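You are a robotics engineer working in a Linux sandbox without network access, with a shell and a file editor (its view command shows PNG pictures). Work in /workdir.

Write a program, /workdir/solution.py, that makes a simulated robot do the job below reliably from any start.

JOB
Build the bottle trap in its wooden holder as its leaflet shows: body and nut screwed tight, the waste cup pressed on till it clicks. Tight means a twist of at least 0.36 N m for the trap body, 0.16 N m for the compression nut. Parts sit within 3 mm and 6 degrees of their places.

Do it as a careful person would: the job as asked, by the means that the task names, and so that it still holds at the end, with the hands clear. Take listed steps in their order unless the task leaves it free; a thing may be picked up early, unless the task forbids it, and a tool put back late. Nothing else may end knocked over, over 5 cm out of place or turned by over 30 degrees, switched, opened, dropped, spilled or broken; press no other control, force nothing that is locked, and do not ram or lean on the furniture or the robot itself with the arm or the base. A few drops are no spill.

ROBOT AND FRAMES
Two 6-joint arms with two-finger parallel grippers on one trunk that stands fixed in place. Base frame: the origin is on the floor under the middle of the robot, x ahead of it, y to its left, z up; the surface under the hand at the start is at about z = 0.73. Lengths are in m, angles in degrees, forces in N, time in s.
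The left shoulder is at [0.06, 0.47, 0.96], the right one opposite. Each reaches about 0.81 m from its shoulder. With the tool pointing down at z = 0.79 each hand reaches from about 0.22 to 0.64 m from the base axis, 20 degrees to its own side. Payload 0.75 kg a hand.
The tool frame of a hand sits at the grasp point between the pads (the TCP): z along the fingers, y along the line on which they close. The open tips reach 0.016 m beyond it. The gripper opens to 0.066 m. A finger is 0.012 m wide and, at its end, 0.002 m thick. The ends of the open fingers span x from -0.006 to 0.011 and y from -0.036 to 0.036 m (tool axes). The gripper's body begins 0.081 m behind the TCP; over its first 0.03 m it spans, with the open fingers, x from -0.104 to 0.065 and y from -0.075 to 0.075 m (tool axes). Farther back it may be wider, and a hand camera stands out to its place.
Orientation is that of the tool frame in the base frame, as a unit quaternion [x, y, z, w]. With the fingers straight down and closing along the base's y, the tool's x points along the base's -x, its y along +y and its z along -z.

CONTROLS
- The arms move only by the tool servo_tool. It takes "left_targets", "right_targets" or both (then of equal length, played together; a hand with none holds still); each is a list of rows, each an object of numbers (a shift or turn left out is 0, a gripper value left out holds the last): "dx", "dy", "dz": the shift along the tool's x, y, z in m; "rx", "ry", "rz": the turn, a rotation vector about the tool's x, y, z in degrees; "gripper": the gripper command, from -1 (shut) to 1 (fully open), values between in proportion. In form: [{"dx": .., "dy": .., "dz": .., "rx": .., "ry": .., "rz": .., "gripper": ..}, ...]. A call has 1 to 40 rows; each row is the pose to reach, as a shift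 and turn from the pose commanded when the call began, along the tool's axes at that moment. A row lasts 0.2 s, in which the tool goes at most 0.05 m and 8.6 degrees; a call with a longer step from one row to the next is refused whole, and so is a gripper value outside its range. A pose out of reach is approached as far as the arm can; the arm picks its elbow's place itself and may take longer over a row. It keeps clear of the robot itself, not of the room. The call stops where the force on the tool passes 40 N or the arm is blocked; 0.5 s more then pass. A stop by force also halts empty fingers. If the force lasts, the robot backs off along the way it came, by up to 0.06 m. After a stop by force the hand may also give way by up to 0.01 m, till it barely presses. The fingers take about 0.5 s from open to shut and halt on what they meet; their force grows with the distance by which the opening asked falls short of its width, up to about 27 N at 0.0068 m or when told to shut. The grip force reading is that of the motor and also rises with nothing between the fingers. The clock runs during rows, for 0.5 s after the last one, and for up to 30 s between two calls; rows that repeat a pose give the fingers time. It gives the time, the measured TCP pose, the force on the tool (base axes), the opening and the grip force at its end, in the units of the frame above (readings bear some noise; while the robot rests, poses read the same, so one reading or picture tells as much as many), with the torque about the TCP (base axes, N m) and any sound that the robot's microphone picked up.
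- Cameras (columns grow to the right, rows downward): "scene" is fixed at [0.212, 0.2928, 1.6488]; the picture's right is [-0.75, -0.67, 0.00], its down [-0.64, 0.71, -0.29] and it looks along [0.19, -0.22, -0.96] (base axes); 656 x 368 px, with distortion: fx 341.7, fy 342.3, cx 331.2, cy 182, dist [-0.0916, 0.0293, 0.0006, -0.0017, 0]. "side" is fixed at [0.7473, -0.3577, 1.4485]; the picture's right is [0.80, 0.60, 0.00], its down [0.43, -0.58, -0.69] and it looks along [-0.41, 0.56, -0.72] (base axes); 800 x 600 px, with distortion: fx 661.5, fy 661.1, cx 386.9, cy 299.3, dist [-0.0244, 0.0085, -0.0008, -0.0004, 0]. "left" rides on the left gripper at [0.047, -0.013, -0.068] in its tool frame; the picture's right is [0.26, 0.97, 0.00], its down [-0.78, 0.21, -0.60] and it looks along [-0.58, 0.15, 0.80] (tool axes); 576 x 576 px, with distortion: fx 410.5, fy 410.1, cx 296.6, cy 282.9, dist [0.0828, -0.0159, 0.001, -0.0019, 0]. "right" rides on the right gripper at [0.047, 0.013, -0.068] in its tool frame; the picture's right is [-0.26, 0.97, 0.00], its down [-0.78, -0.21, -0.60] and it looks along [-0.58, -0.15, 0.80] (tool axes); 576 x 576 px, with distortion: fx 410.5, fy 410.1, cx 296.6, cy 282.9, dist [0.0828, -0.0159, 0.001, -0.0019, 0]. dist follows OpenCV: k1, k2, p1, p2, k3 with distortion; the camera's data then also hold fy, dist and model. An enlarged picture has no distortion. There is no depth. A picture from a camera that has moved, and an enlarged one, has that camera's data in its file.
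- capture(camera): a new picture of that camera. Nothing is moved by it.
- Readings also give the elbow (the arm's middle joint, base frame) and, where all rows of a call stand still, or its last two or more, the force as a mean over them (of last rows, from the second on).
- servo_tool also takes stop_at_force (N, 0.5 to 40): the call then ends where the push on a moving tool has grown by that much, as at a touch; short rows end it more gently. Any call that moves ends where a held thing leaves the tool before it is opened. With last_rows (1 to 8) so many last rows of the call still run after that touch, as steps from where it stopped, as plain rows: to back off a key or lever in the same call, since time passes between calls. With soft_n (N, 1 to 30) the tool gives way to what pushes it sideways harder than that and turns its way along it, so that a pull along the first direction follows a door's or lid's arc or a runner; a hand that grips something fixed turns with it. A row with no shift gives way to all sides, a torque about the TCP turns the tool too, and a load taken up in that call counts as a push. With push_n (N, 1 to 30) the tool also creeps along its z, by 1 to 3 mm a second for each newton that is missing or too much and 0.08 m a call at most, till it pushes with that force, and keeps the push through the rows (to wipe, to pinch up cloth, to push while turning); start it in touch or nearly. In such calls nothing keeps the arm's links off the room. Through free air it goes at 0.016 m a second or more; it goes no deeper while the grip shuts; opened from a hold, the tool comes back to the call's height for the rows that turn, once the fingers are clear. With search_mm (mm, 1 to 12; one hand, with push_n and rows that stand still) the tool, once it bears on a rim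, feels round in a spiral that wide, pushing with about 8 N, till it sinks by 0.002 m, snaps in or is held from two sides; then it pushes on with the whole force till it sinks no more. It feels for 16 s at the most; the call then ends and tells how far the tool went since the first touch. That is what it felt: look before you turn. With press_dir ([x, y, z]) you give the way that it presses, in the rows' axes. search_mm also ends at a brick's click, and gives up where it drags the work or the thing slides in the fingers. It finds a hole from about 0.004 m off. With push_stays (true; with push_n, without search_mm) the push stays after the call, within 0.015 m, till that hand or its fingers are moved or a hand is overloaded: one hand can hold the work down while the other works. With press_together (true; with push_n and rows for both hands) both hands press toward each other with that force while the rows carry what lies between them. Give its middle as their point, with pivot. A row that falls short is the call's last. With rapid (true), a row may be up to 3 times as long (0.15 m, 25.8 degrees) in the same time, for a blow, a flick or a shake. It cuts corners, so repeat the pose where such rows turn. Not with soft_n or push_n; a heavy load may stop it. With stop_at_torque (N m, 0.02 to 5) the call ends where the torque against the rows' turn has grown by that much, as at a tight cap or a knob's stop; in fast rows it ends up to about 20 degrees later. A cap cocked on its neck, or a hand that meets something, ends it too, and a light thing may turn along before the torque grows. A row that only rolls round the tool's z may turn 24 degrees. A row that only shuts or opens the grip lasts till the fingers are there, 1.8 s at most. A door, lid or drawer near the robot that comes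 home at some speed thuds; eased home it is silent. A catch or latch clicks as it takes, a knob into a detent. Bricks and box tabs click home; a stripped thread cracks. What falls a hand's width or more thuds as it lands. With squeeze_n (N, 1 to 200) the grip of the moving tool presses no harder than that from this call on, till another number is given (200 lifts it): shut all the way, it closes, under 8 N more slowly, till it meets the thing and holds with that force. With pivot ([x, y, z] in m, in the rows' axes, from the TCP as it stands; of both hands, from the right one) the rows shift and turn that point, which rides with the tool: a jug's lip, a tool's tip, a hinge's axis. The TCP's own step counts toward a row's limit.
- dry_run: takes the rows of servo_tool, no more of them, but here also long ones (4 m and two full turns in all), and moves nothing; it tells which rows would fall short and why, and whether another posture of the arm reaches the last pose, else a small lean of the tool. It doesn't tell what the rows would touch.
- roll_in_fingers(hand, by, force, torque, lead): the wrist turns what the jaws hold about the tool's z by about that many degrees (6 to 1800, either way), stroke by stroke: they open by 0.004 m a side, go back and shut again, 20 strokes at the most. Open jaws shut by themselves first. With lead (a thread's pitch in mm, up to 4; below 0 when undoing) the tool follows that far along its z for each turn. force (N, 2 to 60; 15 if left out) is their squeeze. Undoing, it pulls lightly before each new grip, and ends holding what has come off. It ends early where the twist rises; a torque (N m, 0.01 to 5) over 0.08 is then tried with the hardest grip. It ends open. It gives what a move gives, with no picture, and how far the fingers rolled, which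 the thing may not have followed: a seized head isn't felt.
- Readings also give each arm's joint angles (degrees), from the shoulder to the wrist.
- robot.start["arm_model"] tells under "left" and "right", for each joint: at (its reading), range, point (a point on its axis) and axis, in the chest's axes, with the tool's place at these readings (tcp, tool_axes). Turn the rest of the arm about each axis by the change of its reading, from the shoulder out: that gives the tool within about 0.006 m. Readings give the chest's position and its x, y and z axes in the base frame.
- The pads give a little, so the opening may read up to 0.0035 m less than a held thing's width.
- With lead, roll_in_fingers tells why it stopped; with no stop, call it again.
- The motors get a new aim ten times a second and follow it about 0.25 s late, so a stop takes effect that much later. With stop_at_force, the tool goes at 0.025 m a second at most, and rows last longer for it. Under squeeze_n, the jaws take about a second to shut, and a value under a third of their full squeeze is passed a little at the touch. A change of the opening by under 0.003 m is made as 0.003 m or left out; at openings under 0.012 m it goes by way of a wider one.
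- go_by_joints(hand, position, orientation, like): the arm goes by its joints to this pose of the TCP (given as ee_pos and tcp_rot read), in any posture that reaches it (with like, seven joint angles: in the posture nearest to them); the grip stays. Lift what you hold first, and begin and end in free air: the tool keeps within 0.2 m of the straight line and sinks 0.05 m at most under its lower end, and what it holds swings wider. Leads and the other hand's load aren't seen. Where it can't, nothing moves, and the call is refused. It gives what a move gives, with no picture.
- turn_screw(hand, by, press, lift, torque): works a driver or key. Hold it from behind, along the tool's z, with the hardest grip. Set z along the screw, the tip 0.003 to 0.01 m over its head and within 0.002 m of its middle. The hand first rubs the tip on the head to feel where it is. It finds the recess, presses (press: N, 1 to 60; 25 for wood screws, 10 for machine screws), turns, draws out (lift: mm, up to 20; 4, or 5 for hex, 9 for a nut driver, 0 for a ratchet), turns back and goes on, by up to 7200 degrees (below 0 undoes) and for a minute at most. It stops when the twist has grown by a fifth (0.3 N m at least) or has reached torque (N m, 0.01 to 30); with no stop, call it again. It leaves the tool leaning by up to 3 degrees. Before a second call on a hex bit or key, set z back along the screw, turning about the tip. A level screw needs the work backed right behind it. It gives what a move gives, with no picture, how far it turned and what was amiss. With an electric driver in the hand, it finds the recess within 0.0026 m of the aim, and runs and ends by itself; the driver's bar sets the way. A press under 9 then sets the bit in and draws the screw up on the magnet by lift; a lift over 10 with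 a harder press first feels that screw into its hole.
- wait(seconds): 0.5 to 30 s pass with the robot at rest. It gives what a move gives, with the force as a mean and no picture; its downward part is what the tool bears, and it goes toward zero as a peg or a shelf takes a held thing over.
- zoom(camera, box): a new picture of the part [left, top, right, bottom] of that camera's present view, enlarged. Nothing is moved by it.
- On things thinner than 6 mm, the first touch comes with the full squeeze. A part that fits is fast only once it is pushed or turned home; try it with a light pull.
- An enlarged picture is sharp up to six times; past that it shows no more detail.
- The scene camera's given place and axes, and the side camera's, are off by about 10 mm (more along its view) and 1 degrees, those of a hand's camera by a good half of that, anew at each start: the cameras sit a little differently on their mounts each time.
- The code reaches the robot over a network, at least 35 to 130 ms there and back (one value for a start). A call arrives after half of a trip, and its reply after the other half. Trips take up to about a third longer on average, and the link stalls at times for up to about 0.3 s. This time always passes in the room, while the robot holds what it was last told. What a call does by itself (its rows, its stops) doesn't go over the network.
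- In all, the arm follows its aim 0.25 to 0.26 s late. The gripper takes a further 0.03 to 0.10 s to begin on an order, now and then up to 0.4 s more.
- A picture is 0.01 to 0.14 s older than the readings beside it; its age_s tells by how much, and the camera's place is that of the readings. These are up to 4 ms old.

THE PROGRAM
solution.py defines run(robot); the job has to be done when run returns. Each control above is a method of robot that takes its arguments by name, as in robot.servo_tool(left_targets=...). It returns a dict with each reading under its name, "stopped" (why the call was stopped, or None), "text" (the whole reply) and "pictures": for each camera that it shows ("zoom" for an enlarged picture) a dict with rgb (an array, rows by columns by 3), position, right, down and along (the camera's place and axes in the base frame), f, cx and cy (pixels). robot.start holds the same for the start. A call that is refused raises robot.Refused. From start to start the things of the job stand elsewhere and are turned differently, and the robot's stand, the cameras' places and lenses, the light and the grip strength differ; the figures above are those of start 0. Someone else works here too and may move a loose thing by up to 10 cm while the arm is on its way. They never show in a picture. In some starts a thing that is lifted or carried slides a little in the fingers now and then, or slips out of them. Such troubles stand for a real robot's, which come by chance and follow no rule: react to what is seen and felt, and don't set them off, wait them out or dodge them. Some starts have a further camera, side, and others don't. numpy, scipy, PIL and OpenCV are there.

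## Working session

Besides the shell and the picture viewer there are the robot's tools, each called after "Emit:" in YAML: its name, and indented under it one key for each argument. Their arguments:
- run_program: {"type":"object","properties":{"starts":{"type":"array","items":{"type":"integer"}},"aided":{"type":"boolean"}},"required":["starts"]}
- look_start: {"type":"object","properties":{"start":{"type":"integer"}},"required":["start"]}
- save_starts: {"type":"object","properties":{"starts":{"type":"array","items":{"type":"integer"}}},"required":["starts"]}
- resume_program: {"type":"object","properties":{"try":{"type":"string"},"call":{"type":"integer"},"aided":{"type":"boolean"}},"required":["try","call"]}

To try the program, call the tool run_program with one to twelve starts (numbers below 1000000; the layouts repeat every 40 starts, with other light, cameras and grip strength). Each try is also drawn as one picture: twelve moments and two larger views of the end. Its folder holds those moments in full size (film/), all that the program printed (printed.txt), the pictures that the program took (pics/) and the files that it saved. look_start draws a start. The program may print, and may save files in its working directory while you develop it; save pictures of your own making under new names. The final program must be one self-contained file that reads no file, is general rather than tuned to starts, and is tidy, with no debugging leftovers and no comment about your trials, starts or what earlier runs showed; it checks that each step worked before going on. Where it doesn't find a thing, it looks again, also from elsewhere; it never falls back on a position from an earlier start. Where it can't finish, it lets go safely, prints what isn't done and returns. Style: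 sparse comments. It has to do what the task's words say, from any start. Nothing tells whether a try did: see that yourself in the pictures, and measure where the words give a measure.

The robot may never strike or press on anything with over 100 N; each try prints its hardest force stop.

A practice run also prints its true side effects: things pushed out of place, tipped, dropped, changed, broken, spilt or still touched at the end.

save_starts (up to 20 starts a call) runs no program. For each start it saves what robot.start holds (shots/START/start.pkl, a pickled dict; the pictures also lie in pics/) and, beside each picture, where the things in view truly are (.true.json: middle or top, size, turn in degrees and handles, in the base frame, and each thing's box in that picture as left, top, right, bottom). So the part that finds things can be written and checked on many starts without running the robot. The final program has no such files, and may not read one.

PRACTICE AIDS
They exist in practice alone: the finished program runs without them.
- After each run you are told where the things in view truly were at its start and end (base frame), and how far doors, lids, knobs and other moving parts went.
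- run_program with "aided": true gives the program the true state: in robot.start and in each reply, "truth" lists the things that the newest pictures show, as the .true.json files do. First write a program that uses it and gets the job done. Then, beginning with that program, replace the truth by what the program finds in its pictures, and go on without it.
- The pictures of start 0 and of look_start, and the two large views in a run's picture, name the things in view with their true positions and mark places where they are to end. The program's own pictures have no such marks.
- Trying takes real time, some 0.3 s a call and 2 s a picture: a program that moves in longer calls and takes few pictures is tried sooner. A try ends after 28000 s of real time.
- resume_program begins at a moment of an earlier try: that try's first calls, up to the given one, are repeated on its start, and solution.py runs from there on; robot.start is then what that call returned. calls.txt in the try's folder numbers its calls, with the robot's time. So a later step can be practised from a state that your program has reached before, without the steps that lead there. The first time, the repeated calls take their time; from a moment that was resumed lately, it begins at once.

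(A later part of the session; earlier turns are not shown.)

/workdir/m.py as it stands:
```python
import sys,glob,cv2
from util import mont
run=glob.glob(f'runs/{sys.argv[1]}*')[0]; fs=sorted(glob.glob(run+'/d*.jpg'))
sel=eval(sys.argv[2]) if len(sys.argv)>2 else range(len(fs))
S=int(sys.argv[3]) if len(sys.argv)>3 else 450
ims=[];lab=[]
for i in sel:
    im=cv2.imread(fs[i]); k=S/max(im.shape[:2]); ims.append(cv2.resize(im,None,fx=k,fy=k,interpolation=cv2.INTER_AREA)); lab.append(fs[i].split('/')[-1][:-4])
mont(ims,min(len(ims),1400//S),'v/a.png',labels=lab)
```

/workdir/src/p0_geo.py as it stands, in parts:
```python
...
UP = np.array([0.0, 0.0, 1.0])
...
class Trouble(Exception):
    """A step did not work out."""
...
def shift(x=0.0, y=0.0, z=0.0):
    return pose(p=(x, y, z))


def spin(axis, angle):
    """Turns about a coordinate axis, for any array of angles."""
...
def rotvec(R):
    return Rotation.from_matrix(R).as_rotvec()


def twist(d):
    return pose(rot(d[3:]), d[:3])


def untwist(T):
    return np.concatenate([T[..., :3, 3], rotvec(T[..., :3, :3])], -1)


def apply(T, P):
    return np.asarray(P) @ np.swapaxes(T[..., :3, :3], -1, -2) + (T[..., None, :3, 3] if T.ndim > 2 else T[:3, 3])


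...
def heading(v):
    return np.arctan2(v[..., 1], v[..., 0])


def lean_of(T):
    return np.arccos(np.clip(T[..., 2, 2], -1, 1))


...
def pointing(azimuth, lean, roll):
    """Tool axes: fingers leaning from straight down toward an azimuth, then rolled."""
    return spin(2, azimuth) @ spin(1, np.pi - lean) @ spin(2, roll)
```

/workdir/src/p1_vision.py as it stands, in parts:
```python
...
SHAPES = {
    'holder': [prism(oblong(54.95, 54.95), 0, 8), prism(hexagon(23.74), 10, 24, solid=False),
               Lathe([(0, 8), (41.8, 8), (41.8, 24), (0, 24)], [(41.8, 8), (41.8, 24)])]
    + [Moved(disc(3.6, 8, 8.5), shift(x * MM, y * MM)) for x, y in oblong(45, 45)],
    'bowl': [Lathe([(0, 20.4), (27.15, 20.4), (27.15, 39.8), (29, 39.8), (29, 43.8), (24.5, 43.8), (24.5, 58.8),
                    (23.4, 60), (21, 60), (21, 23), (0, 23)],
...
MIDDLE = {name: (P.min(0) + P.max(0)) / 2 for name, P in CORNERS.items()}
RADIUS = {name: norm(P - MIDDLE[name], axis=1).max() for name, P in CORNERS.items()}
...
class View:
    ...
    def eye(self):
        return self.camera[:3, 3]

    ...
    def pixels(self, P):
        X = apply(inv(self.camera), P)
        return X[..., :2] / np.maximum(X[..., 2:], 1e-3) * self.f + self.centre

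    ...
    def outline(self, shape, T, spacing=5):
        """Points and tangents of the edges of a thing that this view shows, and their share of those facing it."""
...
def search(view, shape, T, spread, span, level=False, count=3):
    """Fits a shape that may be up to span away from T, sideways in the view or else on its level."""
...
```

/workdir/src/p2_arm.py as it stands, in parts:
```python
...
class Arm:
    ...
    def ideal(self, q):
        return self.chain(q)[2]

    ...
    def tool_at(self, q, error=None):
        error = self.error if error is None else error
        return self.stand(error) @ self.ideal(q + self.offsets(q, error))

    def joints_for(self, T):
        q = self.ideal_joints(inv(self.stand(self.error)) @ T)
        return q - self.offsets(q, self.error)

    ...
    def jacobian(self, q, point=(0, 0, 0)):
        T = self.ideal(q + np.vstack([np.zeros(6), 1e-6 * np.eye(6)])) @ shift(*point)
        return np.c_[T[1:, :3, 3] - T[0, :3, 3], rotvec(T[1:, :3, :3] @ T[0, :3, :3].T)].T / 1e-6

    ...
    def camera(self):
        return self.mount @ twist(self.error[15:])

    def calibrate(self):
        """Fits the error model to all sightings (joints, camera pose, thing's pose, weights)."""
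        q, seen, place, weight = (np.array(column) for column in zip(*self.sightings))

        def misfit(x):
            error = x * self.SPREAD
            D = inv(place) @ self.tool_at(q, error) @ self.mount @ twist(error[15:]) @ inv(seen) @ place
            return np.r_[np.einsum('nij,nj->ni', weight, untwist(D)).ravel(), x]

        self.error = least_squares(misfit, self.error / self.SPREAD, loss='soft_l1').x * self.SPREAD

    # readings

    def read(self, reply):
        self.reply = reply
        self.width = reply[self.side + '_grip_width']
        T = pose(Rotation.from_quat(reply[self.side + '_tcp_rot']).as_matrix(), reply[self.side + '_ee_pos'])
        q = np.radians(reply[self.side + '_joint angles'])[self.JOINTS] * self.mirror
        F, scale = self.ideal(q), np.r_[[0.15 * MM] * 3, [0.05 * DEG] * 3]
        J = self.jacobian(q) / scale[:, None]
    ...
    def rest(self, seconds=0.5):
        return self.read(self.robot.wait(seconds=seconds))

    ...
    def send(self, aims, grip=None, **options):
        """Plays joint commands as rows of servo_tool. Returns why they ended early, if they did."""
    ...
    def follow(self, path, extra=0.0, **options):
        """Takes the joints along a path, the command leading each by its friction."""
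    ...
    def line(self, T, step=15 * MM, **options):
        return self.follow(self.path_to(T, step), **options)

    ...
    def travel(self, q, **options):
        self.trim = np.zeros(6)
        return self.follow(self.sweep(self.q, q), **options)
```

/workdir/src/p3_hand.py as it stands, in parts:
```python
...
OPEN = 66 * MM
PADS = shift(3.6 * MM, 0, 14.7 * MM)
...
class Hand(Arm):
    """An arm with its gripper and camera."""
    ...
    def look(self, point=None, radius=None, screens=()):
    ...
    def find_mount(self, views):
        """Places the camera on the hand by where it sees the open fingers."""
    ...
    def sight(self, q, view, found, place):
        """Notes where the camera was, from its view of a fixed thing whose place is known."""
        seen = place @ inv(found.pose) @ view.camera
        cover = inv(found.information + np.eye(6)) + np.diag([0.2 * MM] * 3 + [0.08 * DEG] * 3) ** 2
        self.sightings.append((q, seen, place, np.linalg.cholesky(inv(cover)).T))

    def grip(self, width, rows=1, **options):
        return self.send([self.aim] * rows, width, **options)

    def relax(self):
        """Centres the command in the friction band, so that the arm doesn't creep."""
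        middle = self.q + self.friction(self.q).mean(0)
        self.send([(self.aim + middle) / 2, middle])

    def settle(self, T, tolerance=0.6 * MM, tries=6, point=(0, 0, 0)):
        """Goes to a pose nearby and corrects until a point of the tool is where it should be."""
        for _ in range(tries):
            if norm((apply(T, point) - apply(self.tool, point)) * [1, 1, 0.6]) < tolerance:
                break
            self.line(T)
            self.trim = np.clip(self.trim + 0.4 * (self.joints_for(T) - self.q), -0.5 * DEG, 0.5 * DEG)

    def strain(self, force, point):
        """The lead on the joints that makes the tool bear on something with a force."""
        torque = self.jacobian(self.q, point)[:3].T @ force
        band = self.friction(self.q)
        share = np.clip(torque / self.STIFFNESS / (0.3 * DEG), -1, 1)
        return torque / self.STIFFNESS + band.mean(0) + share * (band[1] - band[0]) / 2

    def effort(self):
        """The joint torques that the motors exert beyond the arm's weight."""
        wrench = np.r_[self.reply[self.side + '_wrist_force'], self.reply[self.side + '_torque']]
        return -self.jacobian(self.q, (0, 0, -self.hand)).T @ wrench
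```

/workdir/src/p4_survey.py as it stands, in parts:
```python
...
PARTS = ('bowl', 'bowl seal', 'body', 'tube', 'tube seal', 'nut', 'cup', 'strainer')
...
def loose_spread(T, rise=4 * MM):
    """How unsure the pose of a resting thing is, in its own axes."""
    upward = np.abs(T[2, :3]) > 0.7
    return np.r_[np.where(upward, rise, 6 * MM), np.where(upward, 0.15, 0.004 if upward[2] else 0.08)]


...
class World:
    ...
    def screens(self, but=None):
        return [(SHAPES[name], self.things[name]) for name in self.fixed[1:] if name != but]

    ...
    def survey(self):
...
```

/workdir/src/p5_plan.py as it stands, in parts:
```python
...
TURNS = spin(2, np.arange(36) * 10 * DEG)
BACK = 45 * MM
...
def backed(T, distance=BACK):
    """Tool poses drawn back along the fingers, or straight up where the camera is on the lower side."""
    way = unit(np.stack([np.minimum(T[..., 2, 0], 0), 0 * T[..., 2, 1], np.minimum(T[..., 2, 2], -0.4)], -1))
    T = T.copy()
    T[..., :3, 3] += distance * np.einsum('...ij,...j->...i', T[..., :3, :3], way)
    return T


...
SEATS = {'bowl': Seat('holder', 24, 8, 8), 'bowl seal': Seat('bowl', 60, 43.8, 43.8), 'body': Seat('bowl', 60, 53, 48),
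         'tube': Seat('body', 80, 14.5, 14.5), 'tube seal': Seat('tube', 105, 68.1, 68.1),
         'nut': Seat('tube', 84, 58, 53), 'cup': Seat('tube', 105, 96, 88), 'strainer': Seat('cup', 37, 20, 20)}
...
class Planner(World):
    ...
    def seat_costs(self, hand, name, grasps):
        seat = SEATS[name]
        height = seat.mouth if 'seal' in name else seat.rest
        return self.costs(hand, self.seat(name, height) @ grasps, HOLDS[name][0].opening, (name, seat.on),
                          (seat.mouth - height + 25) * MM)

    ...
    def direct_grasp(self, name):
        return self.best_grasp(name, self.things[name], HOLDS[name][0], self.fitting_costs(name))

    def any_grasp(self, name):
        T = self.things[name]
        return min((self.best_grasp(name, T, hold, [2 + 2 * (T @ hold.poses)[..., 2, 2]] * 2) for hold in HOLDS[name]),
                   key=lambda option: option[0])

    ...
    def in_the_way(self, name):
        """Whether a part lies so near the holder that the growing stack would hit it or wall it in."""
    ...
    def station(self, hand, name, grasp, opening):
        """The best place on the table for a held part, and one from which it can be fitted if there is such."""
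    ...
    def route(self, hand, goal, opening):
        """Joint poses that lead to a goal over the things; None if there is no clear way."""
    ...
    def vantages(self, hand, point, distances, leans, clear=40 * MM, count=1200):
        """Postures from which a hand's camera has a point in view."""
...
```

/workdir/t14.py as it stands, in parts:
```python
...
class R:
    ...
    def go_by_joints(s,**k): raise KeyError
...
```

```bash
cd /workdir && python - <<'EOF'
s=open('src/p3_hand.py').read()
old=s[s.index("    def settle("):s.index("    def strain(")]
new='''    def miss(self, T, point):
        return apply(self.tool, point) - apply(T, point)

    def steer(self, T, point, weights=(1, 1, 1)):
        """Goes to a pose nearby, and trims the command by what is still missing there."""
        self.line(T)
        gap = np.r_[-self.miss(T, point) * weights, rotvec(T[:3, :3] @ self.tool[:3, :3].T)]
        J = self.jacobian(self.q, point)
        self.trim = np.clip(self.trim + 0.3 * np.linalg.solve(J.T @ J + 1e-3 * np.eye(6), J.T @ gap),
                            -0.5 * DEG, 0.5 * DEG)

    def settle(self, T, point=PADS[:3, 3], within=(0.5 * MM, 0.5 * MM, 1.5 * MM), tries=8):
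        for _ in range(tries):
            if norm(self.miss(T, point) / within) < 1:
                break
            self.steer(T, point)

    def lower(self, T, point, step=2.5 * MM, patience=3, feel=0.0):
        """Lets the tool down to a pose in small steps; where it is held up, it feels about. Returns what is left."""
        lowest, stalls = self.miss(T, point)[2], 0
        while lowest > 0 and stalls < patience:
            aside = feel * np.sqrt(max(stalls - 1, 0)) * np.array([np.cos(2.4 * stalls), np.sin(2.4 * stalls)])
            height = max(lowest - step, -0.5 * MM) - min(stalls, 3) * MM
            self.steer(shift(*aside, height) @ T, point, (1, 1, 0))
            height = self.miss(T, point)[2]
            lowest, stalls = min(lowest, height), 0 if height < lowest - 0.7 * MM else stalls + 1
        return lowest

'''
s=s.replace(old,new)
open('src/p3_hand.py','w').write(s)
EOF
cat > src/p6_job.py <<'EOF'
from p5_plan import *


# ---------------------------------------------------------------- handling

def spread_of(name, place, lean, turn=0.1):
    return [place * MM] * 3 + [lean * DEG] * 2 + [turn if name == 'body' else 1e-4]


class Handler(Planner):
    """Looks at parts, picks them up and puts them down."""

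    def __init__(self, robot):
        super().__init__(robot)
        self.hands = [Hand(robot, side) for side in ('left', 'right')]
        self.berths = {hand: hand.joints_for(shift(0.2, 0.66 * hand.sign, 1.05) @ pointing(55 * DEG * hand.sign, 0, 0))
                       for hand in self.hands}

    def go(self, hand, goal, grip=None):
        if goal is not self.berths[hand]:
            self.park(but=hand)
        path = self.route(hand, goal, max(hand.width, grip or 0))
        if path is None:
            raise Trouble('no clear way for the %s arm' % hand.side)
        hand.trim = np.zeros(6)
        hand.follow(path, grip=grip)

    def park(self, but=None):
        for hand, berth in self.berths.items():
            if hand is not but and np.abs(hand.q - berth).max() > 5 * DEG:
                self.go(hand, berth)

    def calibrate(self, hand):
        """Learns an arm's errors from views of the holder in many postures."""
        holder, shape, spread = self.things['holder'], SHAPES['holder'], [0.01] * 3 + [0.04] * 3
        middle, shots = apply(holder, 16 * MM * UP), []
        choice = self.vantages(hand, middle, (0.24, 0.3), (0, 25 * DEG), 80 * MM)
        q = choice[np.abs(choice - hand.q).sum(1).argmin()]
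        tried = []
        while len(shots) < 9:
            if len(tried) > 15:
                raise Trouble('the %s camera does not find the holder' % hand.side)
            self.go(hand, q)
            hand.relax()
            view = hand.look(screens=self.around('holder', holder))
            found = fit([view], shape, search(view, shape, holder, spread, 0.02 if shots else 0.06).pose, spread)
            if found.score > 0.6:
                shots.append((hand.q, view))
                hand.sight(hand.q, view, found, holder)
                hand.calibrate(loose=True)
            tried.append(q)
            if len(shots) > 2:
                choice = self.vantages(hand, middle, (0.16, 0.26), (0, 65 * DEG), 45 * MM)
            q = choice[np.min([norm((choice - old) * [2, 2, 1.5, 1, 1.5, 0.6], axis=1) for old in tried], 0).argmax()]
        hand.sightings = []
        for q, view in shots:
            expected = view.camera @ inv(hand.tool_at(q) @ hand.camera) @ holder
            hand.sight(q, view, fit([view], shape, expected, spread, (5, 3)), holder)
        hand.find_mount([view for _, view in shots])
        hand.calibrate()

    def around(self, name, T):
        return [(SHAPES[other], place) for other, place in self.things.items()
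                if other not in (name, 'leaflet') and norm(place[:3, 3] - T[:3, 3]) < 0.16]

    def see(self, hand, name, starts, spread, span, screens=None):
        """Fits a part in a new picture of a hand's camera, from the first of some guesses that matches well."""
        middles = np.array([apply(T, MIDDLE[name]) for T in starts])
        view = hand.look(middles.mean(0), RADIUS[name] + span + norm(np.ptp(middles, axis=0)) / 2,
                         self.around(name, starts[0]) if screens is None else screens)
        best = None
        for T in starts:
            found = fit([view], SHAPES[name], search(view, SHAPES[name], T, spread, span).pose, spread, (4, 3))
            best = found if best is None or found.score > best.score else best
            if best.score > 0.78:
                break
        if best.score < 0.5 or best.count < 25:
            raise Trouble('the %s is not where it was' % name)
        return best.pose, view

    def check_load(self, hand):
        """Measures how a part sits in the fingers."""
        name, place = hand.load
        hand.relax()
        pivots = [PADS @ spin(1, angle * DEG) @ inv(PADS) for angle in (0, 8, -8, 18, -18, 30, -30)]
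        T, view = self.see(hand, name, [hand.tool @ pivot @ place for pivot in pivots], spread_of(name, 2, 3), 5 * MM, [])
        if name == 'bowl':
            view.screens.append((SHAPES[name][:1], T))
            turned = max((fit([view], SHAPES[name][1:], T @ spin(2, angle * DEG), [0.2 * MM] * 3 + [1e-3, 1e-3, 0.1],
                              (4, 3)) for angle in range(-30, 30, 6)), key=lambda found: found.score)
            T = T @ spin(2, heading((inv(T) @ turned.pose)[:3, 0]))
        hand.load = name, inv(hand.tool) @ T

    def pick(self, name, hand, hold, grasp):
        T = self.things[name]
        self.go(hand, hand.joints_for(backed(T @ grasp)), OPEN)
        for distance, span in ((15 * MM, 12 * MM), (0, 3 * MM)):
            hand.relax()
            T = self.things[name] = self.spot(hand, name, span)
            hand.line(backed(T @ grasp, max(distance, 10 * MM)), grip=hold.opening)
        hand.settle(backed(T @ grasp, 10 * MM), within=(MM, MM, 3 * MM))
        hand.line(backed(T @ grasp, 2 * MM), 4 * MM)
        hand.settle(T @ grasp, within=(0.8 * MM, 0.8 * MM, MM), tries=5)
        hand.relax()
        hand.grip(0)
        if abs(hand.width - hold.width + 1.5 * MM) > min(4 * MM, hold.width / 2):
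            raise Trouble('the fingers missed the %s' % name)
        hand.load = name, inv(hand.tool) @ T
        hand.line(shift(z=BACK) @ hand.tool, 8 * MM)
        self.check_load(hand)

    def spot(self, hand, name, span):
        """Where a resting part is, seen from close by."""
        T = self.things[name]
        spread = loose_spread(T, 2 * MM)
        spread[3:5] = np.maximum(spread[3:5], 0.02)
        spread[5] = spread[5] if name == 'body' else 1e-4
        return self.see(hand, name, [T], spread, span)[0]

    def release(self, hand, opening):
        name, place = hand.load
        self.things[name], hand.load = hand.tool @ place, None
        hand.relax()
        hand.grip(opening, 2)
        hand.line(backed(hand.tool), 8 * MM)

    def set_down(self, hand):
        name, place = hand.load
        if name != 'body':
            place = place @ spin(2, heading(inv(place)[:3, 1]) - np.pi / 2)
        opening = min(hand.width + 14 * MM, OPEN)
        T = self.station(hand, name, inv(place), opening) @ inv(place)
        self.go(hand, hand.joints_for(shift(z=25 * MM) @ T))
        hand.line(shift(z=6 * MM) @ T, 6 * MM)
        hand.lower(T, PADS[:3, 3])
        self.release(hand, opening)

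    def move_aside(self, name):
        cost, *choice = self.any_grasp(name)
        if cost == np.inf:
            raise Trouble('no hand can take the %s' % name)
        self.pick(name, *choice)
        self.set_down(choice[0])


# --------------------------------------------------------------------- job

class Builder(Handler):
    """Builds the trap part by part."""

    def prepare(self):
        for hand, berth in self.berths.items():
            hand.travel(berth)
        self.survey()
        for hand in self.hands:
            self.calibrate(hand)

    def carry(self, name):
        """Takes a part from where it rests and sets it on the stack."""
        for _ in range(3):
            self.park()
            self.survey()
            crowding = [part for part in PARTS[PARTS.index(name) + 1:] if part in self.things and self.in_the_way(part)]
            cost, hand, hold, grasp = self.direct_grasp(name)
            if cost < 14 and not crowding:
                break
            for part in crowding or [name]:
                self.move_aside(part)
        self.pick(name, hand, hold, grasp)
        self.insert(hand)
        self.release(hand, hold.opening)

    def insert(self, hand):
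        name, place = hand.load
        seat = SEATS[name]
        turns = TURNS[::6] if name == 'bowl' else TURNS
        cost = self.seat_costs(hand, name, turns @ inv(place))
        if cost.min() == np.inf:
            raise Trouble('the %s sits badly in the fingers' % name)

        def tool(height):
            T = self.seat(name, height) @ turns[cost.argmin()] @ inv(hand.load[1])
            return T, apply(hand.load[1], 21 * MM * UP * (name == 'nut'))

        self.go(hand, hand.joints_for(tool(seat.mouth + 25)[0]))
        for attempt in range(5):
            self.check_load(hand)
            hand.line(tool(seat.mouth + 6)[0], 6 * MM)
            hand.settle(*tool(seat.mouth + 5))
            if 'seal' in name:
                hand.lower(*tool(seat.mouth + 0.5), step=1.5 * MM)
                if norm(hand.miss(*tool(seat.mouth))[:2]) < 0.8 * MM or attempt == 4:
                    return
            elif hand.lower(*tool(seat.mouth - 4), patience=9, feel=0.6 * MM) < 1.5 * MM:
                hand.lower(*tool(min(seat.rest + 5, seat.mouth - 4)), step=5 * MM, patience=6, feel=0.6 * MM)
                if hand.lower(*tool(seat.rest)) < 3 * MM:
                    return
            hand.line(tool(seat.mouth + 15)[0], 6 * MM)
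        raise Trouble('the %s does not go in' % name)

    def inspect(self, hand, name):
        """Measures a part on the stack; returns its height (mm) on the thing that it goes onto."""
        seat = SEATS[name]
        starts = [self.things[name]] + [self.seat(name, height) for height in np.arange(seat.home, seat.mouth + 4, 4)
                                        if name != 'body']
        hand.relax()
        T = self.things[name] = self.see(hand, name, starts, spread_of(name, 2, 4, 0.3), 3 * MM)[0]
        return apply(inv(self.things[seat.on]), T[:3, 3])[2] / MM
EOF
python - <<'EOF'
s=open('/workdir/src/p2_arm.py').read()
old=s[s.index("    def calibrate(self):"):s.index("    # readings")]
new='''    def calibrate(self, loose=False):
        """Fits the error model to all sightings; loose: the camera's place on the hand is not yet known."""
        q, seen, place, weight = (np.array(column) for column in zip(*self.sightings))
        spread = self.SPREAD.copy()
        spread[15:18] *= 8 if loose else 1

        def misfit(x):
            error = x * spread
            D = inv(place) @ self.tool_at(q, error) @ self.mount @ twist(error[15:]) @ inv(seen) @ place
            return np.r_[np.einsum('nij,nj->ni', weight, untwist(D)).ravel(), x]

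        self.error = least_squares(misfit, self.error / spread, loss='soft_l1').x * spread

'''
s=s.replace(old,new)
open('/workdir/src/p2_arm.py','w').write(s)
EOF
cat > dev/trace.py <<'EOF'
"""Development tracing: logs and annotated pictures."""
import sys,time,pickle,inspect as _i; sys.path[:0]=['/workdir/dev','/workdir/src','/workdir']
import numpy as np, cv2
np.set_printoptions(precision=1,suppress=True,linewidth=170)
LOG=[None]; CNT=[0]; T0=time.process_time()
def log(*a):
    if LOG[0] is None: LOG[0]=open('log.txt','w')
    print(*a,file=LOG[0],flush=True)
def install(M):
    MM,DEG,inv=M.MM,M.DEG,M.inv
    def f6(T): d=M.untwist(T); return np.r_[d[:3]*1e3,d[3:]/DEG]
    def draw(v,shape,T,tag):
        k=1.25; im=cv2.resize(v.rgb[...,::-1],None,fx=k,fy=k,interpolation=cv2.INTER_CUBIC)
        for x,y in (v.pixels(v.outline(shape,T)[0])+0.5)*k-0.5: cv2.circle(im,(int(x*16),int(y*16)),14,(0,255,0),-1,cv2.LINE_AA,4)
        CNT[0]+=1; cv2.imwrite('d%03d_%s.jpg'%(CNT[0],tag.replace(' ','_')),im); return CNT[0]
    depth=[0]
    def wrap(cls,name,after=None,before=None):
        if not hasattr(cls,name): return
        f=getattr(cls,name)
        def g(s,*a,**k):
            if before: before(s,*a,**k)
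            try: r=f(s,*a,**k)
            except M.Trouble as e:
                if not getattr(e,'told',0): log('   !! %s: %s'%(name,e)); e.told=1
                raise
            if after: after(r,s,*a,**k)
            return r
        setattr(cls,name,g)
    fits=[]; fit0=M.fit
    def fit(views,shape,T,spread,reaches=(12,5,3),prior=None):
        r=fit0(views,shape,T,spread,reaches,prior); fits.append((views[0],shape,r)); del fits[:-60]; return r
    for m in list(sys.modules.values()):
        if getattr(m,'fit',None) is fit0: m.fit=fit
    B=M.Builder; see0=B.see
    def see(s,hand,name,starts,*a,**k):
        fits.clear(); caller=_i.stack()[1].function
        try: r=see0(s,hand,name,starts,*a,**k)
        except M.Trouble as e:
            v,sh,f=max(fits,key=lambda x:x[2].score); log('  see FAIL',caller,name,'%.2f %d'%(f.score,f.count),'#%d'%draw(v,sh,f.pose,'fail_'+name)); raise
        f=[x[2] for x in fits if x[2].pose is r[0]]; f=f[0] if f else fits[-1][2]
        log('  see',caller,name,'d',f6(inv(starts[0])@r[0]),'at',r[0][:3,3]*1e3,'lean %.1f'%(M.lean_of(r[0])/DEG),'%.2f %d'%(f.score,f.count),'#%d'%draw(r[1],M.SHAPES[name],r[0],caller+'_'+name)); return r
    B.see=see
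    now=lambda s:'t=%.0f c=%d'%(max(h.reply['time_s'] for h in s.hands),getattr(s.robot,'calls',0))
    def desc(T): return 'lean %.0f'%(180-M.lean_of(T)/DEG)
    wrap(B,'pick',before=lambda s,n,h,hold,g:log('pick',n,h.side,'w %.0f'%(hold.width*1e3),desc(s.things[n]@g),h.joints_for(s.things[n]@g)/DEG,now(s)))
    wrap(B,'check_load',after=lambda r,s,h,*a,**k:log('   load w %.1f'%(h.width*1e3),h.load[1][:3,3]*1e3,'yaw %.1f'%(M.heading((h.tool@h.load[1])[:3,0])/DEG)))
    wrap(B,'insert',before=lambda s,h:log('insert',h.load[0],now(s)))
    wrap(B,'set_down',before=lambda s,h:log('set down',h.load[0],now(s)))
    wrap(B,'inspect',after=lambda r,s,h,n,*a,**k:log('  inspect',n,np.array(r),now(s)))
    wrap(B,'stroke',after=lambda r,s,n,*a,**k:log('  stroke',n,r[0].side,len(r[1])*10-10,desc(r[1][0]),r[0].joints_for(r[1][0])/DEG))
    wrap(B,'survey',after=lambda r,s:log('survey missing',set(M.PARTS)-set(r)-set(s.fixed),now(s)))
    def cal(r,s,h):
        res=np.array([f6(inv(p)@h.tool_at(q)@h.camera@inv(sn)@p) for q,sn,p,w in h.sightings])
        log('calibrated',h.side,'rms',np.round(np.sqrt((res**2).mean(0))*10),'/10 off',h.error[:6]/DEG,'stand',h.error[9:12]*1e3,'%.1f'%(h.error[14]/DEG),'cam',h.error[15:18]*1e3,now(s))
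    wrap(B,'calibrate',after=cal)
    H=M.Hand; steps=[]
    wrap(H,'find_mount',after=lambda r,h,v:log('  mount %.2f'%r))
    def steer(r,h,T,p,*a,**k): steps.append(apply_(h,p))
    apply_=lambda h,p:M.apply(h.tool,p)
    wrap(H,'steer',after=steer)
    def path(kind):
        def f(r,h,T,point=M.PADS[:3,3],*a,**k):
            log('   ',kind,' '.join('(%.1f %.1f %.1f)'%tuple((x-M.apply(T,point))*1e3) for x in (steps or [apply_(h,point)]))); steps.clear()
        return f
    wrap(H,'settle',after=path('settle')); wrap(H,'lower',after=path('lower'))
    wrap(H,'grip',after=lambda r,h,w,*a,**k:log('    grip %.1f -> %.1f %.0fN'%(w*1e3,h.width*1e3,h.reply[h.side+'_gripper_force'])))
    known=('stopped','text','time_s','pictures','truth','chest position','chest axes')
    def read(r,h,reply):
        extra={k:v for k,v in reply.items() if k not in known and not k.startswith(('left_','right_')) and 'joints allow' not in k}
        if extra or reply['stopped']: log('    reply',reply['stopped'],extra)
    wrap(M.Arm,'read',after=read)
class Counted:
    def __init__(s,r): s.r=r; s.calls=0
    def __getattr__(s,k):
        f=getattr(s.r,k)
        if k in('start','Refused'): return f
        def g(**a): s.calls+=1; return f(**a)
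        return g
def ck(name,b):
    r=b.robot; b.robot=None
    for h in b.hands: h.robot=None
    pickle.dump(b,open(name+'.pkl','wb')); b.robot=r
    for h in b.hands: h.robot=r
    log('checkpoint',name,'call',r.calls)
def load(path,robot):
    b=pickle.load(open(path,'rb')); b.robot=robot
    for h in b.hands: h.robot=robot
    return b
EOF
mv dev/trace.py dev/tr.py
cat > solution.py <<'EOF'
import sys; sys.path[:0]=['/workdir/dev','/workdir/src']
import tr, p6_job as M
from p6_job import *
tr.install(M)
def run(robot):
    b=Builder(tr.Counted(robot)); b.prepare(); tr.ck('cal',b)
    for name in PARTS[:3]:
        b.carry(name); hand=[h for h in b.hands if np.abs(h.q-b.berths[h]).max()>.1][0]
        b.inspect(hand,name); b.fixed.append(name); tr.ck(name,b)
EOF
```

```text
(no output)
```

Emit:
run_program:
  starts: [1]

```text
start 1: the program ran to its end; ended at 412 s after 245 calls; force stops 0; side effects: none; picture: runs/037_start1/film.png
truly, at the start (base frame, m): trap bowl middle [0.607, -0.085, 0.76], turned -13.0 degrees; bowl seal middle [0.347, -0.005, 0.746], turned -80.0 degrees; inlet tube middle [0.395, -0.231, 0.782], turned 7.0 degrees; tube seal middle [0.361, -0.084, 0.747], turned -80.0 degrees; basket strainer middle [0.367, 0.097, 0.744], turned 102.0 degrees; trap body middle [0.595, 0.13, 0.756], turned 166.0 degrees; compression nut middle [0.478, 0.092, 0.742], turned 161.0 degrees; waste cup middle [0.582, -0.261, 0.749], turned 91.0 degrees; seal rest middle [0.353, -0.04, 0.737], turned 10.0 degrees; tube stand middle [0.575, -0.185, 0.747], turned -90.0 degrees; soap tank middle [0.36, 0.26, 0.753], turned -90.0 degrees; drip dish middle [0.445, 0.26, 0.738], turned -90.0 degrees
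truly, at the end (base frame, m): trap bowl middle [0.485, -0.06, 0.768], turned -30.0 degrees; bowl seal middle [0.485, -0.059, 0.784], turned -38.0 degrees; inlet tube middle [0.395, -0.231, 0.782], turned 7.0 degrees; tube seal middle [0.361, -0.084, 0.747], turned -80.0 degrees; basket strainer middle [0.367, 0.097, 0.744], turned 102.0 degrees; trap body middle [0.487, -0.048, 0.831], turned 81.0 degrees; compression nut middle [0.478, 0.092, 0.742], turned 161.0 degrees; waste cup middle [0.582, -0.261, 0.749], turned 91.0 degrees; seal rest middle [0.353, -0.04, 0.737], turned 10.0 degrees; tube stand middle [0.575, -0.185, 0.747], turned -90.0 degrees; plate divider middle [0.425, -0.63, 0.778], turned -90.0 degrees; drip dish middle [0.445, 0.26, 0.738], turned -90.0 degrees; soap tank middle [0.36, 0.26, 0.753], turned -90.0 degrees; bristle head middle [0.54, 0.26, 0.749], turned -90.0 degrees; trap leaflet middle [0.809, -0.07, 0.863], turned -86.0 degrees; plate divider middle [0.465, -0.63, 0.778], turned -90.0 degrees
```

```bash
cd /workdir && cat runs/037_start1/log.txt | cut -c1-260; python m.py 037 "range(0,15)" 280
```

```text
    reply None {'arm_model': {'left': {'at': [60.57, 18.49, 0.01, 61.92, -0.02, 100.46, 60.54], 'range': [[-175.0, 175.0], [-104.0, 70.0], [0.0, 0.0], [2.0, 178.0], [-175.0, 175.0], [-105.0, 126.0], [-175.0, 175.0]], 'point': [[0.06, 0.47, -0.048], [0.06, 0.47
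    reply None {'arm_model': {'left': {'at': [60.57, 18.49, 0.01, 61.92, -0.02, 100.46, 60.54], 'range': [[-175.0, 175.0], [-104.0, 70.0], [0.0, 0.0], [2.0, 178.0], [-175.0, 175.0], [-105.0, 126.0], [-175.0, 175.0]], 'point': [[0.06, 0.47, -0.048], [0.06, 0.47
survey missing set() t=11 c=16
  mount 0.96
calibrated left rms [ 9.  9. 18.  3.  9.  1.] /10 off [ 0.1  0.4 -0.5 -3.3  2.4  2. ] stand [ 28.5 -18.3   2.7] -0.9 cam [-0.4 -0.6 -0.4] t=99 c=46
  mount 0.86
calibrated right rms [1. 2. 2. 1. 1. 0.] /10 off [ 0.  -0.1  0.8 -0.8 -0.9  0.1] stand [ 23.7 -16.2   2.3] -0.2 cam [-0.3 -0.3 -0.3] t=193 c=78
checkpoint cal call 78
survey missing set() t=200 c=87
pick bowl right w 49 lean 30 [-37.   57.6  52.2   8.6  41.2 -15.3] t=200 c=87
  see spot bowl d [-0.1 -0.3  0.6 -0.4  0.1  0. ] at [ 630.1 -100.9  730.7] lean 0.3 0.77 390 #1
  see spot bowl d [-0.1  0.2  0.   0.2  0.2  0. ] at [ 630.  -100.7  730.7] lean 0.3 0.68 756 #2
    settle (0.4 0.6 1.8)
    settle (1.3 -0.0 1.5) (0.8 0.3 0.1) (-1.3 -1.2 -1.4) (2.1 1.8 3.5) (-0.2 1.1 -0.7)
    grip 0.0 -> 47.2 33N
  see check_load bowl d [0.3 1.3 1.4 0.2 0.1 0. ] at [ 629.5 -100.3  773.4] lean 0.6 0.67 605 #3
   load w 47.2 [26.8 -0.  57.5] yaw 19.1
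insert bowl t=226 c=105
  see check_load bowl d [ 0.   0.1 -0.1  0.1 -0.   0. ] at [506.4 -75.9 778.1] lean 0.2 0.68 607 #4
   load w 47.2 [26.9  0.1 57.5] yaw 1.4
    settle (0.6 0.4 -0.1) (-0.1 -1.9 -1.0) (0.9 1.0 1.9) (-0.8 0.7 -0.4) (-0.8 1.2 -0.0) (0.5 -0.8 -0.0) (0.4 -1.4 -0.0) (0.1 0.0 0.0)
    lower (-0.9 -0.8 4.3) (1.2 1.4 3.2) (-0.4 0.0 1.4) (-0.5 0.1 -0.5)
    lower (-0.6 0.3 0.9) (-0.7 0.0 -1.4)
    lower (-0.6 0.2 1.3) (1.0 0.2 0.8) (1.0 0.2 0.9) (1.1 0.3 0.6)
    grip 61.0 -> 61.1 0N
  see inspect bowl d [-0.8 -0.4  0.1 -0.2  0.5  0. ] at [508.  -75.3 738.7] lean 0.3 0.76 425 #5
  inspect bowl 8.73135999429675 t=262 c=132
checkpoint bowl call 132
survey missing set() t=270 c=141
pick bowl seal right w 4 lean 0 [-61.   50.5  68.1   0.5  61.7  39.2] t=270 c=141
  see spot bowl seal d [ 0.5  0.8  1.1  0.1  0.1 -0. ] at [370.3 -20.5 745.1] lean 0.1 0.81 697 #6
  see spot bowl seal d [ 0.1  0.   0.2 -0.   0.  -0. ] at [370.4 -20.5 745.4] lean 0.1 0.77 483 #7
    settle (0.5 0.6 1.6)
    settle (-1.2 -0.7 0.6) (0.8 0.3 0.6) (0.1 -1.4 -2.3) (0.1 1.5 1.9) (0.9 -0.3 1.2)
    grip 0.0 -> 4.0 33N
  see check_load bowl seal d [ 0.7 -0.3  0.9  0.1 -1.7 -0. ] at [372.  -20.4 792.6] lean 1.7 0.79 366 #8
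   load w 4.0 [  3.2 -27.1  17.4] yaw 0.0
insert bowl seal t=296 c=159
  see check_load bowl seal d [-0.   0.  -0.2 -0.1  0.3 -0. ] at [508.5 -75.3 824.1] lean 0.2 0.85 365 #9
   load w 4.0 [  3.2 -27.1  17.7] yaw 40.4
    settle (-0.5 -1.3 -1.3) (0.5 0.4 1.0) (-0.1 1.1 1.6) (0.1 -0.4 0.1)
    lower (0.6 -0.8 4.9) (-0.0 -1.6 -0.0)
  see check_load bowl seal d [-0.  -0.  -0.2 -0.1  0.4  0. ] at [508.4 -74.1 813.3] lean 0.2 0.83 366 #10
   load w 4.0 [  3.2 -27.1  17.8] yaw 40.6
    settle (-0.2 -0.1 -0.5)
    lower (1.2 1.8 3.3) (1.0 -0.0 2.1) (0.3 0.4 2.1) (-0.1 -0.4 0.1) (-0.4 -0.6 0.5) (-0.7 -1.3 -4.2)
  see check_load bowl seal d [ 0.4  0.3 -0.4 -0.4 -2.7  0. ] at [507.8 -73.  814.8] lean 2.8 0.58 368 #11
   load w 4.0 [  3.  -27.5  18.2] yaw 40.4
    settle (0.9 1.2 0.9) (-2.2 -3.3 -5.5) (-0.3 0.2 1.4) (-0.5 0.3 -0.4) (-0.1 0.5 0.5)
    lower (1.1 -0.2 5.5) (-0.3 -0.9 1.0) (1.0 0.7 0.9) (-0.2 0.6 -0.4)
    grip 16.3 -> 15.8 0N
  see inspect bowl seal d [  0.2   0.2  -9.   10.   -8.2 -39.8] at [508.  -74.2 789.8] lean 12.5 0.73 528 #12
  inspect bowl seal 51.055130244593514 t=346 c=198
checkpoint bowl seal call 198
survey missing set() t=355 c=207
pick body left w 42 lean 42 [  16.3   61.    54.8   50.8   55.1 -117.7] t=355 c=207
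  see spot body d [ 0.2  0.3 -0.8  1.5 -0.3  3.4] at [617.8  73.3 759.6] lean 90.7 0.64 427 #13
  see spot body d [ 0.  -0.1 -0.3 -0.   0.  -0.7] at [617.7  73.1 759.5] lean 90.7 0.61 560 #14
    settle (0.0 0.2 -0.0)
    settle (-0.1 1.3 -2.5) (0.8 -0.9 3.5) (-0.3 -0.3 -1.1) (0.5 -0.0 1.3) (-0.0 1.2 -2.3)
    grip 0.0 -> 40.6 33N
  see check_load body d [-0.7  0.2  0.1 -0.1  0.4 -0.1] at [618.1  73.2 803.7] lean 90.5 0.66 313 #15
   load w 40.6 [-54.2   0.5  62.2] yaw 166.8
insert body t=382 c=225
  see check_load body d [ 0.1  0.2  0.4  0.1 -0.  -0.1] at [506.5 -75.2 821.2] lean 0.4 0.69 312 #16
   load w 40.6 [-54.    0.4  61.8] yaw 79.9
    settle (-0.2 0.8 -2.5) (-0.1 -0.0 -1.7) (-0.4 2.1 -0.1) (-0.7 0.1 -0.9) (-0.0 -0.1 -0.3)
    lower (0.7 -1.1 6.4) (0.1 1.0 3.2) (1.0 0.4 1.0) (1.0 -1.3 1.3) (0.0 -0.1 -0.4)
    lower (0.0 -0.1 -0.4)
    lower (-1.0 1.1 -1.5)
    grip 53.8 -> 53.5 0N
  see inspect body d [-0.9 -0.6  0.3  0.2  0.1  0.3] at [507.5 -75.  790.5] lean 0.5 0.60 581 #17
  inspect body 51.78650613097968 t=412 c=245
checkpoint body call 245
```

View /workdir/v/a.png

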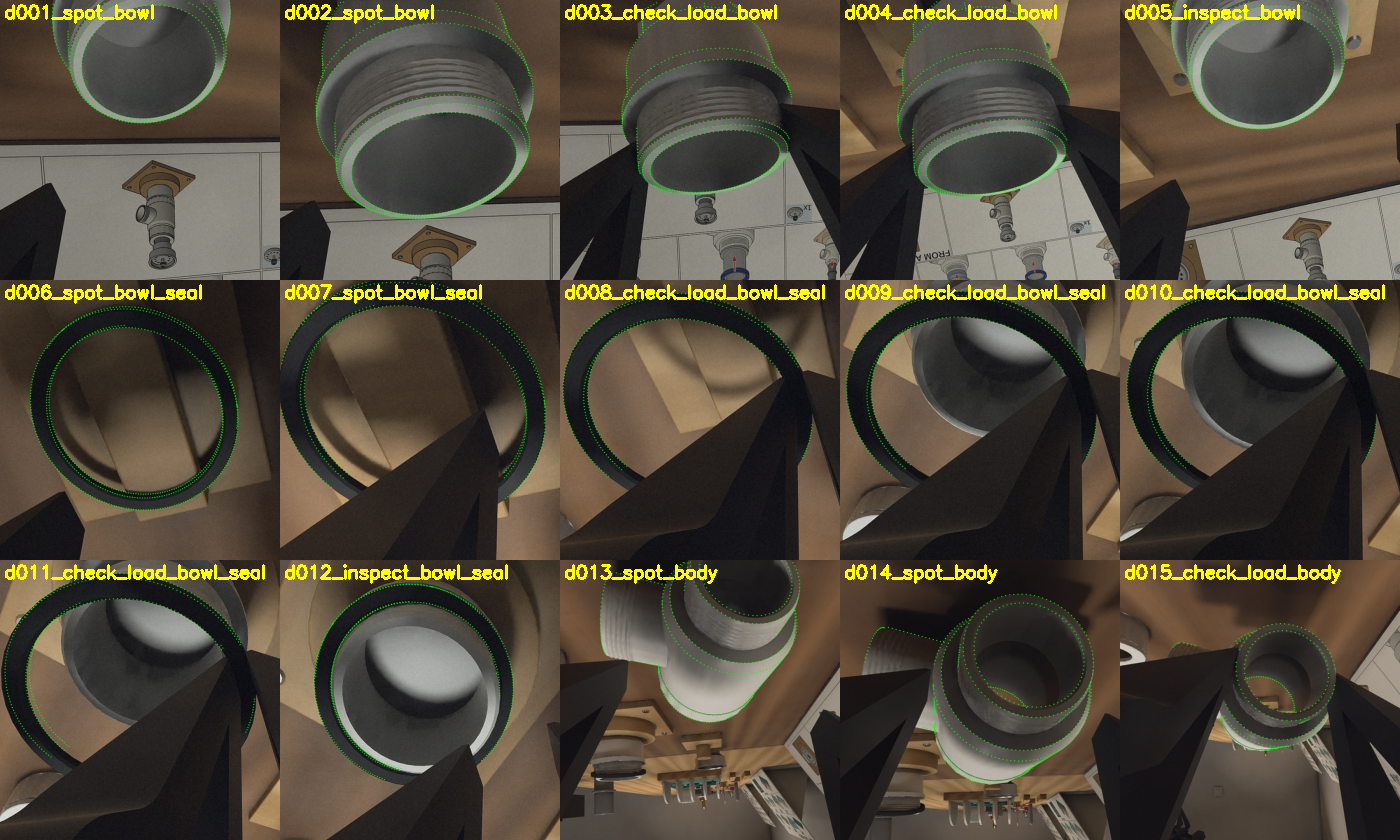

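```bash
cd /workdir && cat > solution.py <<'EOF'
import sys; sys.path[:0]=['/workdir/dev','/workdir/src']
import tr, p6_job as M
from p6_job import *
np.set_printoptions(precision=2)
def gbj(A,aim):
    T=A.ideal(aim); A.aim=aim.copy()
    A.read(A.robot.go_by_joints(hand=A.side,position=T[:3,3].tolist(),orientation=Rotation.from_matrix(T[:3,:3]).as_quat().tolist(),like=np.insert(A.q*A.mirror/DEG,2,0).tolist()))
def run(robot):
    A=Hand(robot,'left'); B=Hand(robot,'right'); B.travel(B.joints_for(shift(0.2,-0.66,1.05)@pointing(-55*DEG,0,0)))
    A.travel(A.joints_for(shift(.46,.05,.9)@pointing(-.8,.3,0))); A.relax(); q0=A.q.copy(); aim=A.aim.copy()
    for tag,f in (('wait',lambda:A.rest()),('servo',lambda:A.send([aim])),('servo5',lambda:A.send([aim]*5)),('gbj',lambda:gbj(A,aim))):
        C=[];Q=[]
        for k in range(12):
            f(); C.append((A.q-q0+A.effort()/A.STIFFNESS)/DEG); Q.append((A.q-q0)/DEG)
        print(tag,'cmd sd',np.std(C,0),'mean',np.mean(C,0),'q sd',np.std(Q,0),'diff sd',np.std(np.diff(C,axis=0),0)/1.41)
    for tag in ('servo','gbj'):
        for j in range(5):
            out=[]
            for k in list(range(1,9))+list(range(7,-1,-1)):
                a=aim+np.eye(6)[j]*k*(.4 if j==1 else .2 if j==2 else .12)*DEG
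                A.send([a]) if tag=='servo' else gbj(A,a)
                out.append((A.q-q0)[j]/DEG)
            print(tag,j,np.array(out))
EOF
```

```text
(no output)
```

Emit:
run_program:
  starts: [1]

```text
start 1: the program ran to its end; ended at 178 s after 213 calls; force stops 0; side effects: none; picture: runs/038_start1/film.png
truly, at the start (base frame, m): trap bowl middle [0.607, -0.085, 0.76], turned -13.0 degrees; bowl seal middle [0.347, -0.005, 0.746], turned -80.0 degrees; inlet tube middle [0.395, -0.231, 0.782], turned 7.0 degrees; tube seal middle [0.361, -0.084, 0.747], turned -80.0 degrees; basket strainer middle [0.367, 0.097, 0.744], turned 102.0 degrees; trap body middle [0.595, 0.13, 0.756], turned 166.0 degrees; compression nut middle [0.478, 0.092, 0.742], turned 161.0 degrees; waste cup middle [0.582, -0.261, 0.749], turned 91.0 degrees; seal rest middle [0.353, -0.04, 0.737], turned 10.0 degrees; tube stand middle [0.575, -0.185, 0.747], turned -90.0 degrees; soap tank middle [0.36, 0.26, 0.753], turned -90.0 degrees; drip dish middle [0.445, 0.26, 0.738], turned -90.0 degrees
truly, at the end (base frame, m): trap bowl middle [0.607, -0.085, 0.76], turned -13.0 degrees; bowl seal middle [0.347, -0.005, 0.746], turned -80.0 degrees; inlet tube middle [0.395, -0.231, 0.782], turned 7.0 degrees; tube seal middle [0.361, -0.084, 0.747], turned -80.0 degrees; basket strainer middle [0.367, 0.097, 0.744], turned 102.0 degrees; trap body middle [0.595, 0.13, 0.756], turned 166.0 degrees; compression nut middle [0.478, 0.092, 0.742], turned 161.0 degrees; waste cup middle [0.582, -0.261, 0.749], turned 91.0 degrees; seal rest middle [0.353, -0.04, 0.737], turned 10.0 degrees; drip dish middle [0.445, 0.26, 0.738], turned -90.0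 degrees; bristle head middle [0.54, 0.26, 0.749], turned -90.0 degrees; soap tank middle [0.36, 0.26, 0.753], turned -90.0 degrees; tank cap middle [0.615, 0.26, 0.739], turned -90.0 degrees; tube stand middle [0.575, -0.185, 0.747], turned -90.0 degrees; plate divider middle [0.425, -0.63, 0.778], turned -90.0 degrees; trap leaflet middle [0.809, -0.07, 0.863], turned -86.0 degrees
wait cmd sd [0.2  0.09 0.05 0.03 0.02 0.06] mean [-0.14 -0.33 -0.25  0.12 -0.04  0.03] q sd [0.02 0.02 0.04 0.02 0.02 0.02] diff sd [0.26 0.09 0.05 0.03 0.02 0.07]
servo cmd sd [0.1  0.1  0.05 0.03 0.02 0.04] mean [-0.11 -0.3  -0.19  0.13 -0.07 -0.01] q sd [0.01 0.01 0.01 0.01 0.01 0.03] diff sd [0.11 0.11 0.04 0.03 0.01 0.04]
servo5 cmd sd [0.1  0.12 0.04 0.03 0.01 0.05] mean [-0.18 -0.29 -0.19  0.15 -0.07  0.02] q sd [0.01 0.03 0.01 0.01 0.01 0.01] diff sd [0.12 0.11 0.04 0.02 0.02 0.04]
gbj cmd sd [0.14 0.11 0.04 0.03 0.01 0.1 ] mean [-0.02 -0.27 -0.18  0.11 -0.07 -0.05] q sd [0.   0.   0.01 0.   0.   0.  ] diff sd [0.11 0.08 0.03 0.03 0.01 0.1 ]
servo 0 [-0.09  0.01  0.12  0.28  0.46  0.56  0.68  0.73  0.73  0.73  0.73  0.67  0.51  0.39  0.31  0.16]
servo 1 [-0.19 -0.17 -0.08  0.63  0.84  1.12  1.71  1.98  1.97  1.97  1.97  1.96  1.95  1.94  1.66  1.11]
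servo 2 [-0.31 -0.22  0.32  0.42  0.49  0.61  1.07  1.09  1.07  1.02  0.91  0.88  0.8   0.3   0.27 -0.01]
servo 3 [-0.07 -0.07 -0.09 -0.09  0.52  0.55  0.55  0.55  0.55  0.53  0.53  0.53  0.53 -0.06 -0.06 -0.06]
servo 4 [0.15 0.13 0.13 0.04 0.01 0.99 0.89 0.89 0.82 0.81 0.81 0.73 0.74 0.53 0.53 0.3 ]
gbj 0 [0.03 0.07 0.16 0.3  0.4  0.48 0.69 0.79 0.79 0.8  0.76 0.65 0.45 0.36 0.21 0.04]
gbj 1 [0.14 0.14 0.17 0.48 0.75 1.21 1.59 1.88 2.09 2.08 2.07 2.08 2.06 2.02 1.73 1.22]
gbj 2 [-0.11 -0.02  0.16  0.48  0.78  1.1   1.2   1.31  1.43  1.26  1.09  1.01  0.63  0.3   0.23  0.19]
gbj 3 [-0.24 -0.18 -0.18 -0.18  0.52  0.52  0.52  0.52  0.54  0.54  0.54  0.53  0.52  0.02 -0.06 -0.06]
gbj 4 [-0.05  0.01 -0.04 -0.05  0.01  0.11  0.83  0.84  0.79  0.81  0.78  0.73  0.75  0.75 -0.1  -0.08]
```

```bash
cd /workdir && cat > solution.py <<'EOF'
import sys; sys.path[:0]=['/workdir/dev','/workdir/src']
import tr, p6_job as M
from p6_job import *
np.set_printoptions(precision=2)
def run(robot):
    A=Hand(robot,'left'); B=Hand(robot,'right'); B.travel(B.joints_for(shift(0.2,-0.66,1.05)@pointing(-55*DEG,0,0)))
    A.travel(A.joints_for(shift(.46,.05,.9)@pointing(-.8,.3,0))); A.relax(); q0=A.q.copy(); aim=A.aim.copy(); print(q0/DEG,(aim-q0)/DEG)
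    for j,n in ((3,14),(4,14),(2,10),(5,8)):
        for k in list(range(1,n))+[0]:
            a=aim+np.eye(6)[j]*k*.15*DEG
            A.send([a]); print(j,'%.2f'%(k*.15),(A.q-q0)/DEG,(A.q-q0+A.effort()/A.STIFFNESS)/DEG)
EOF
```

```text
(no output)
```

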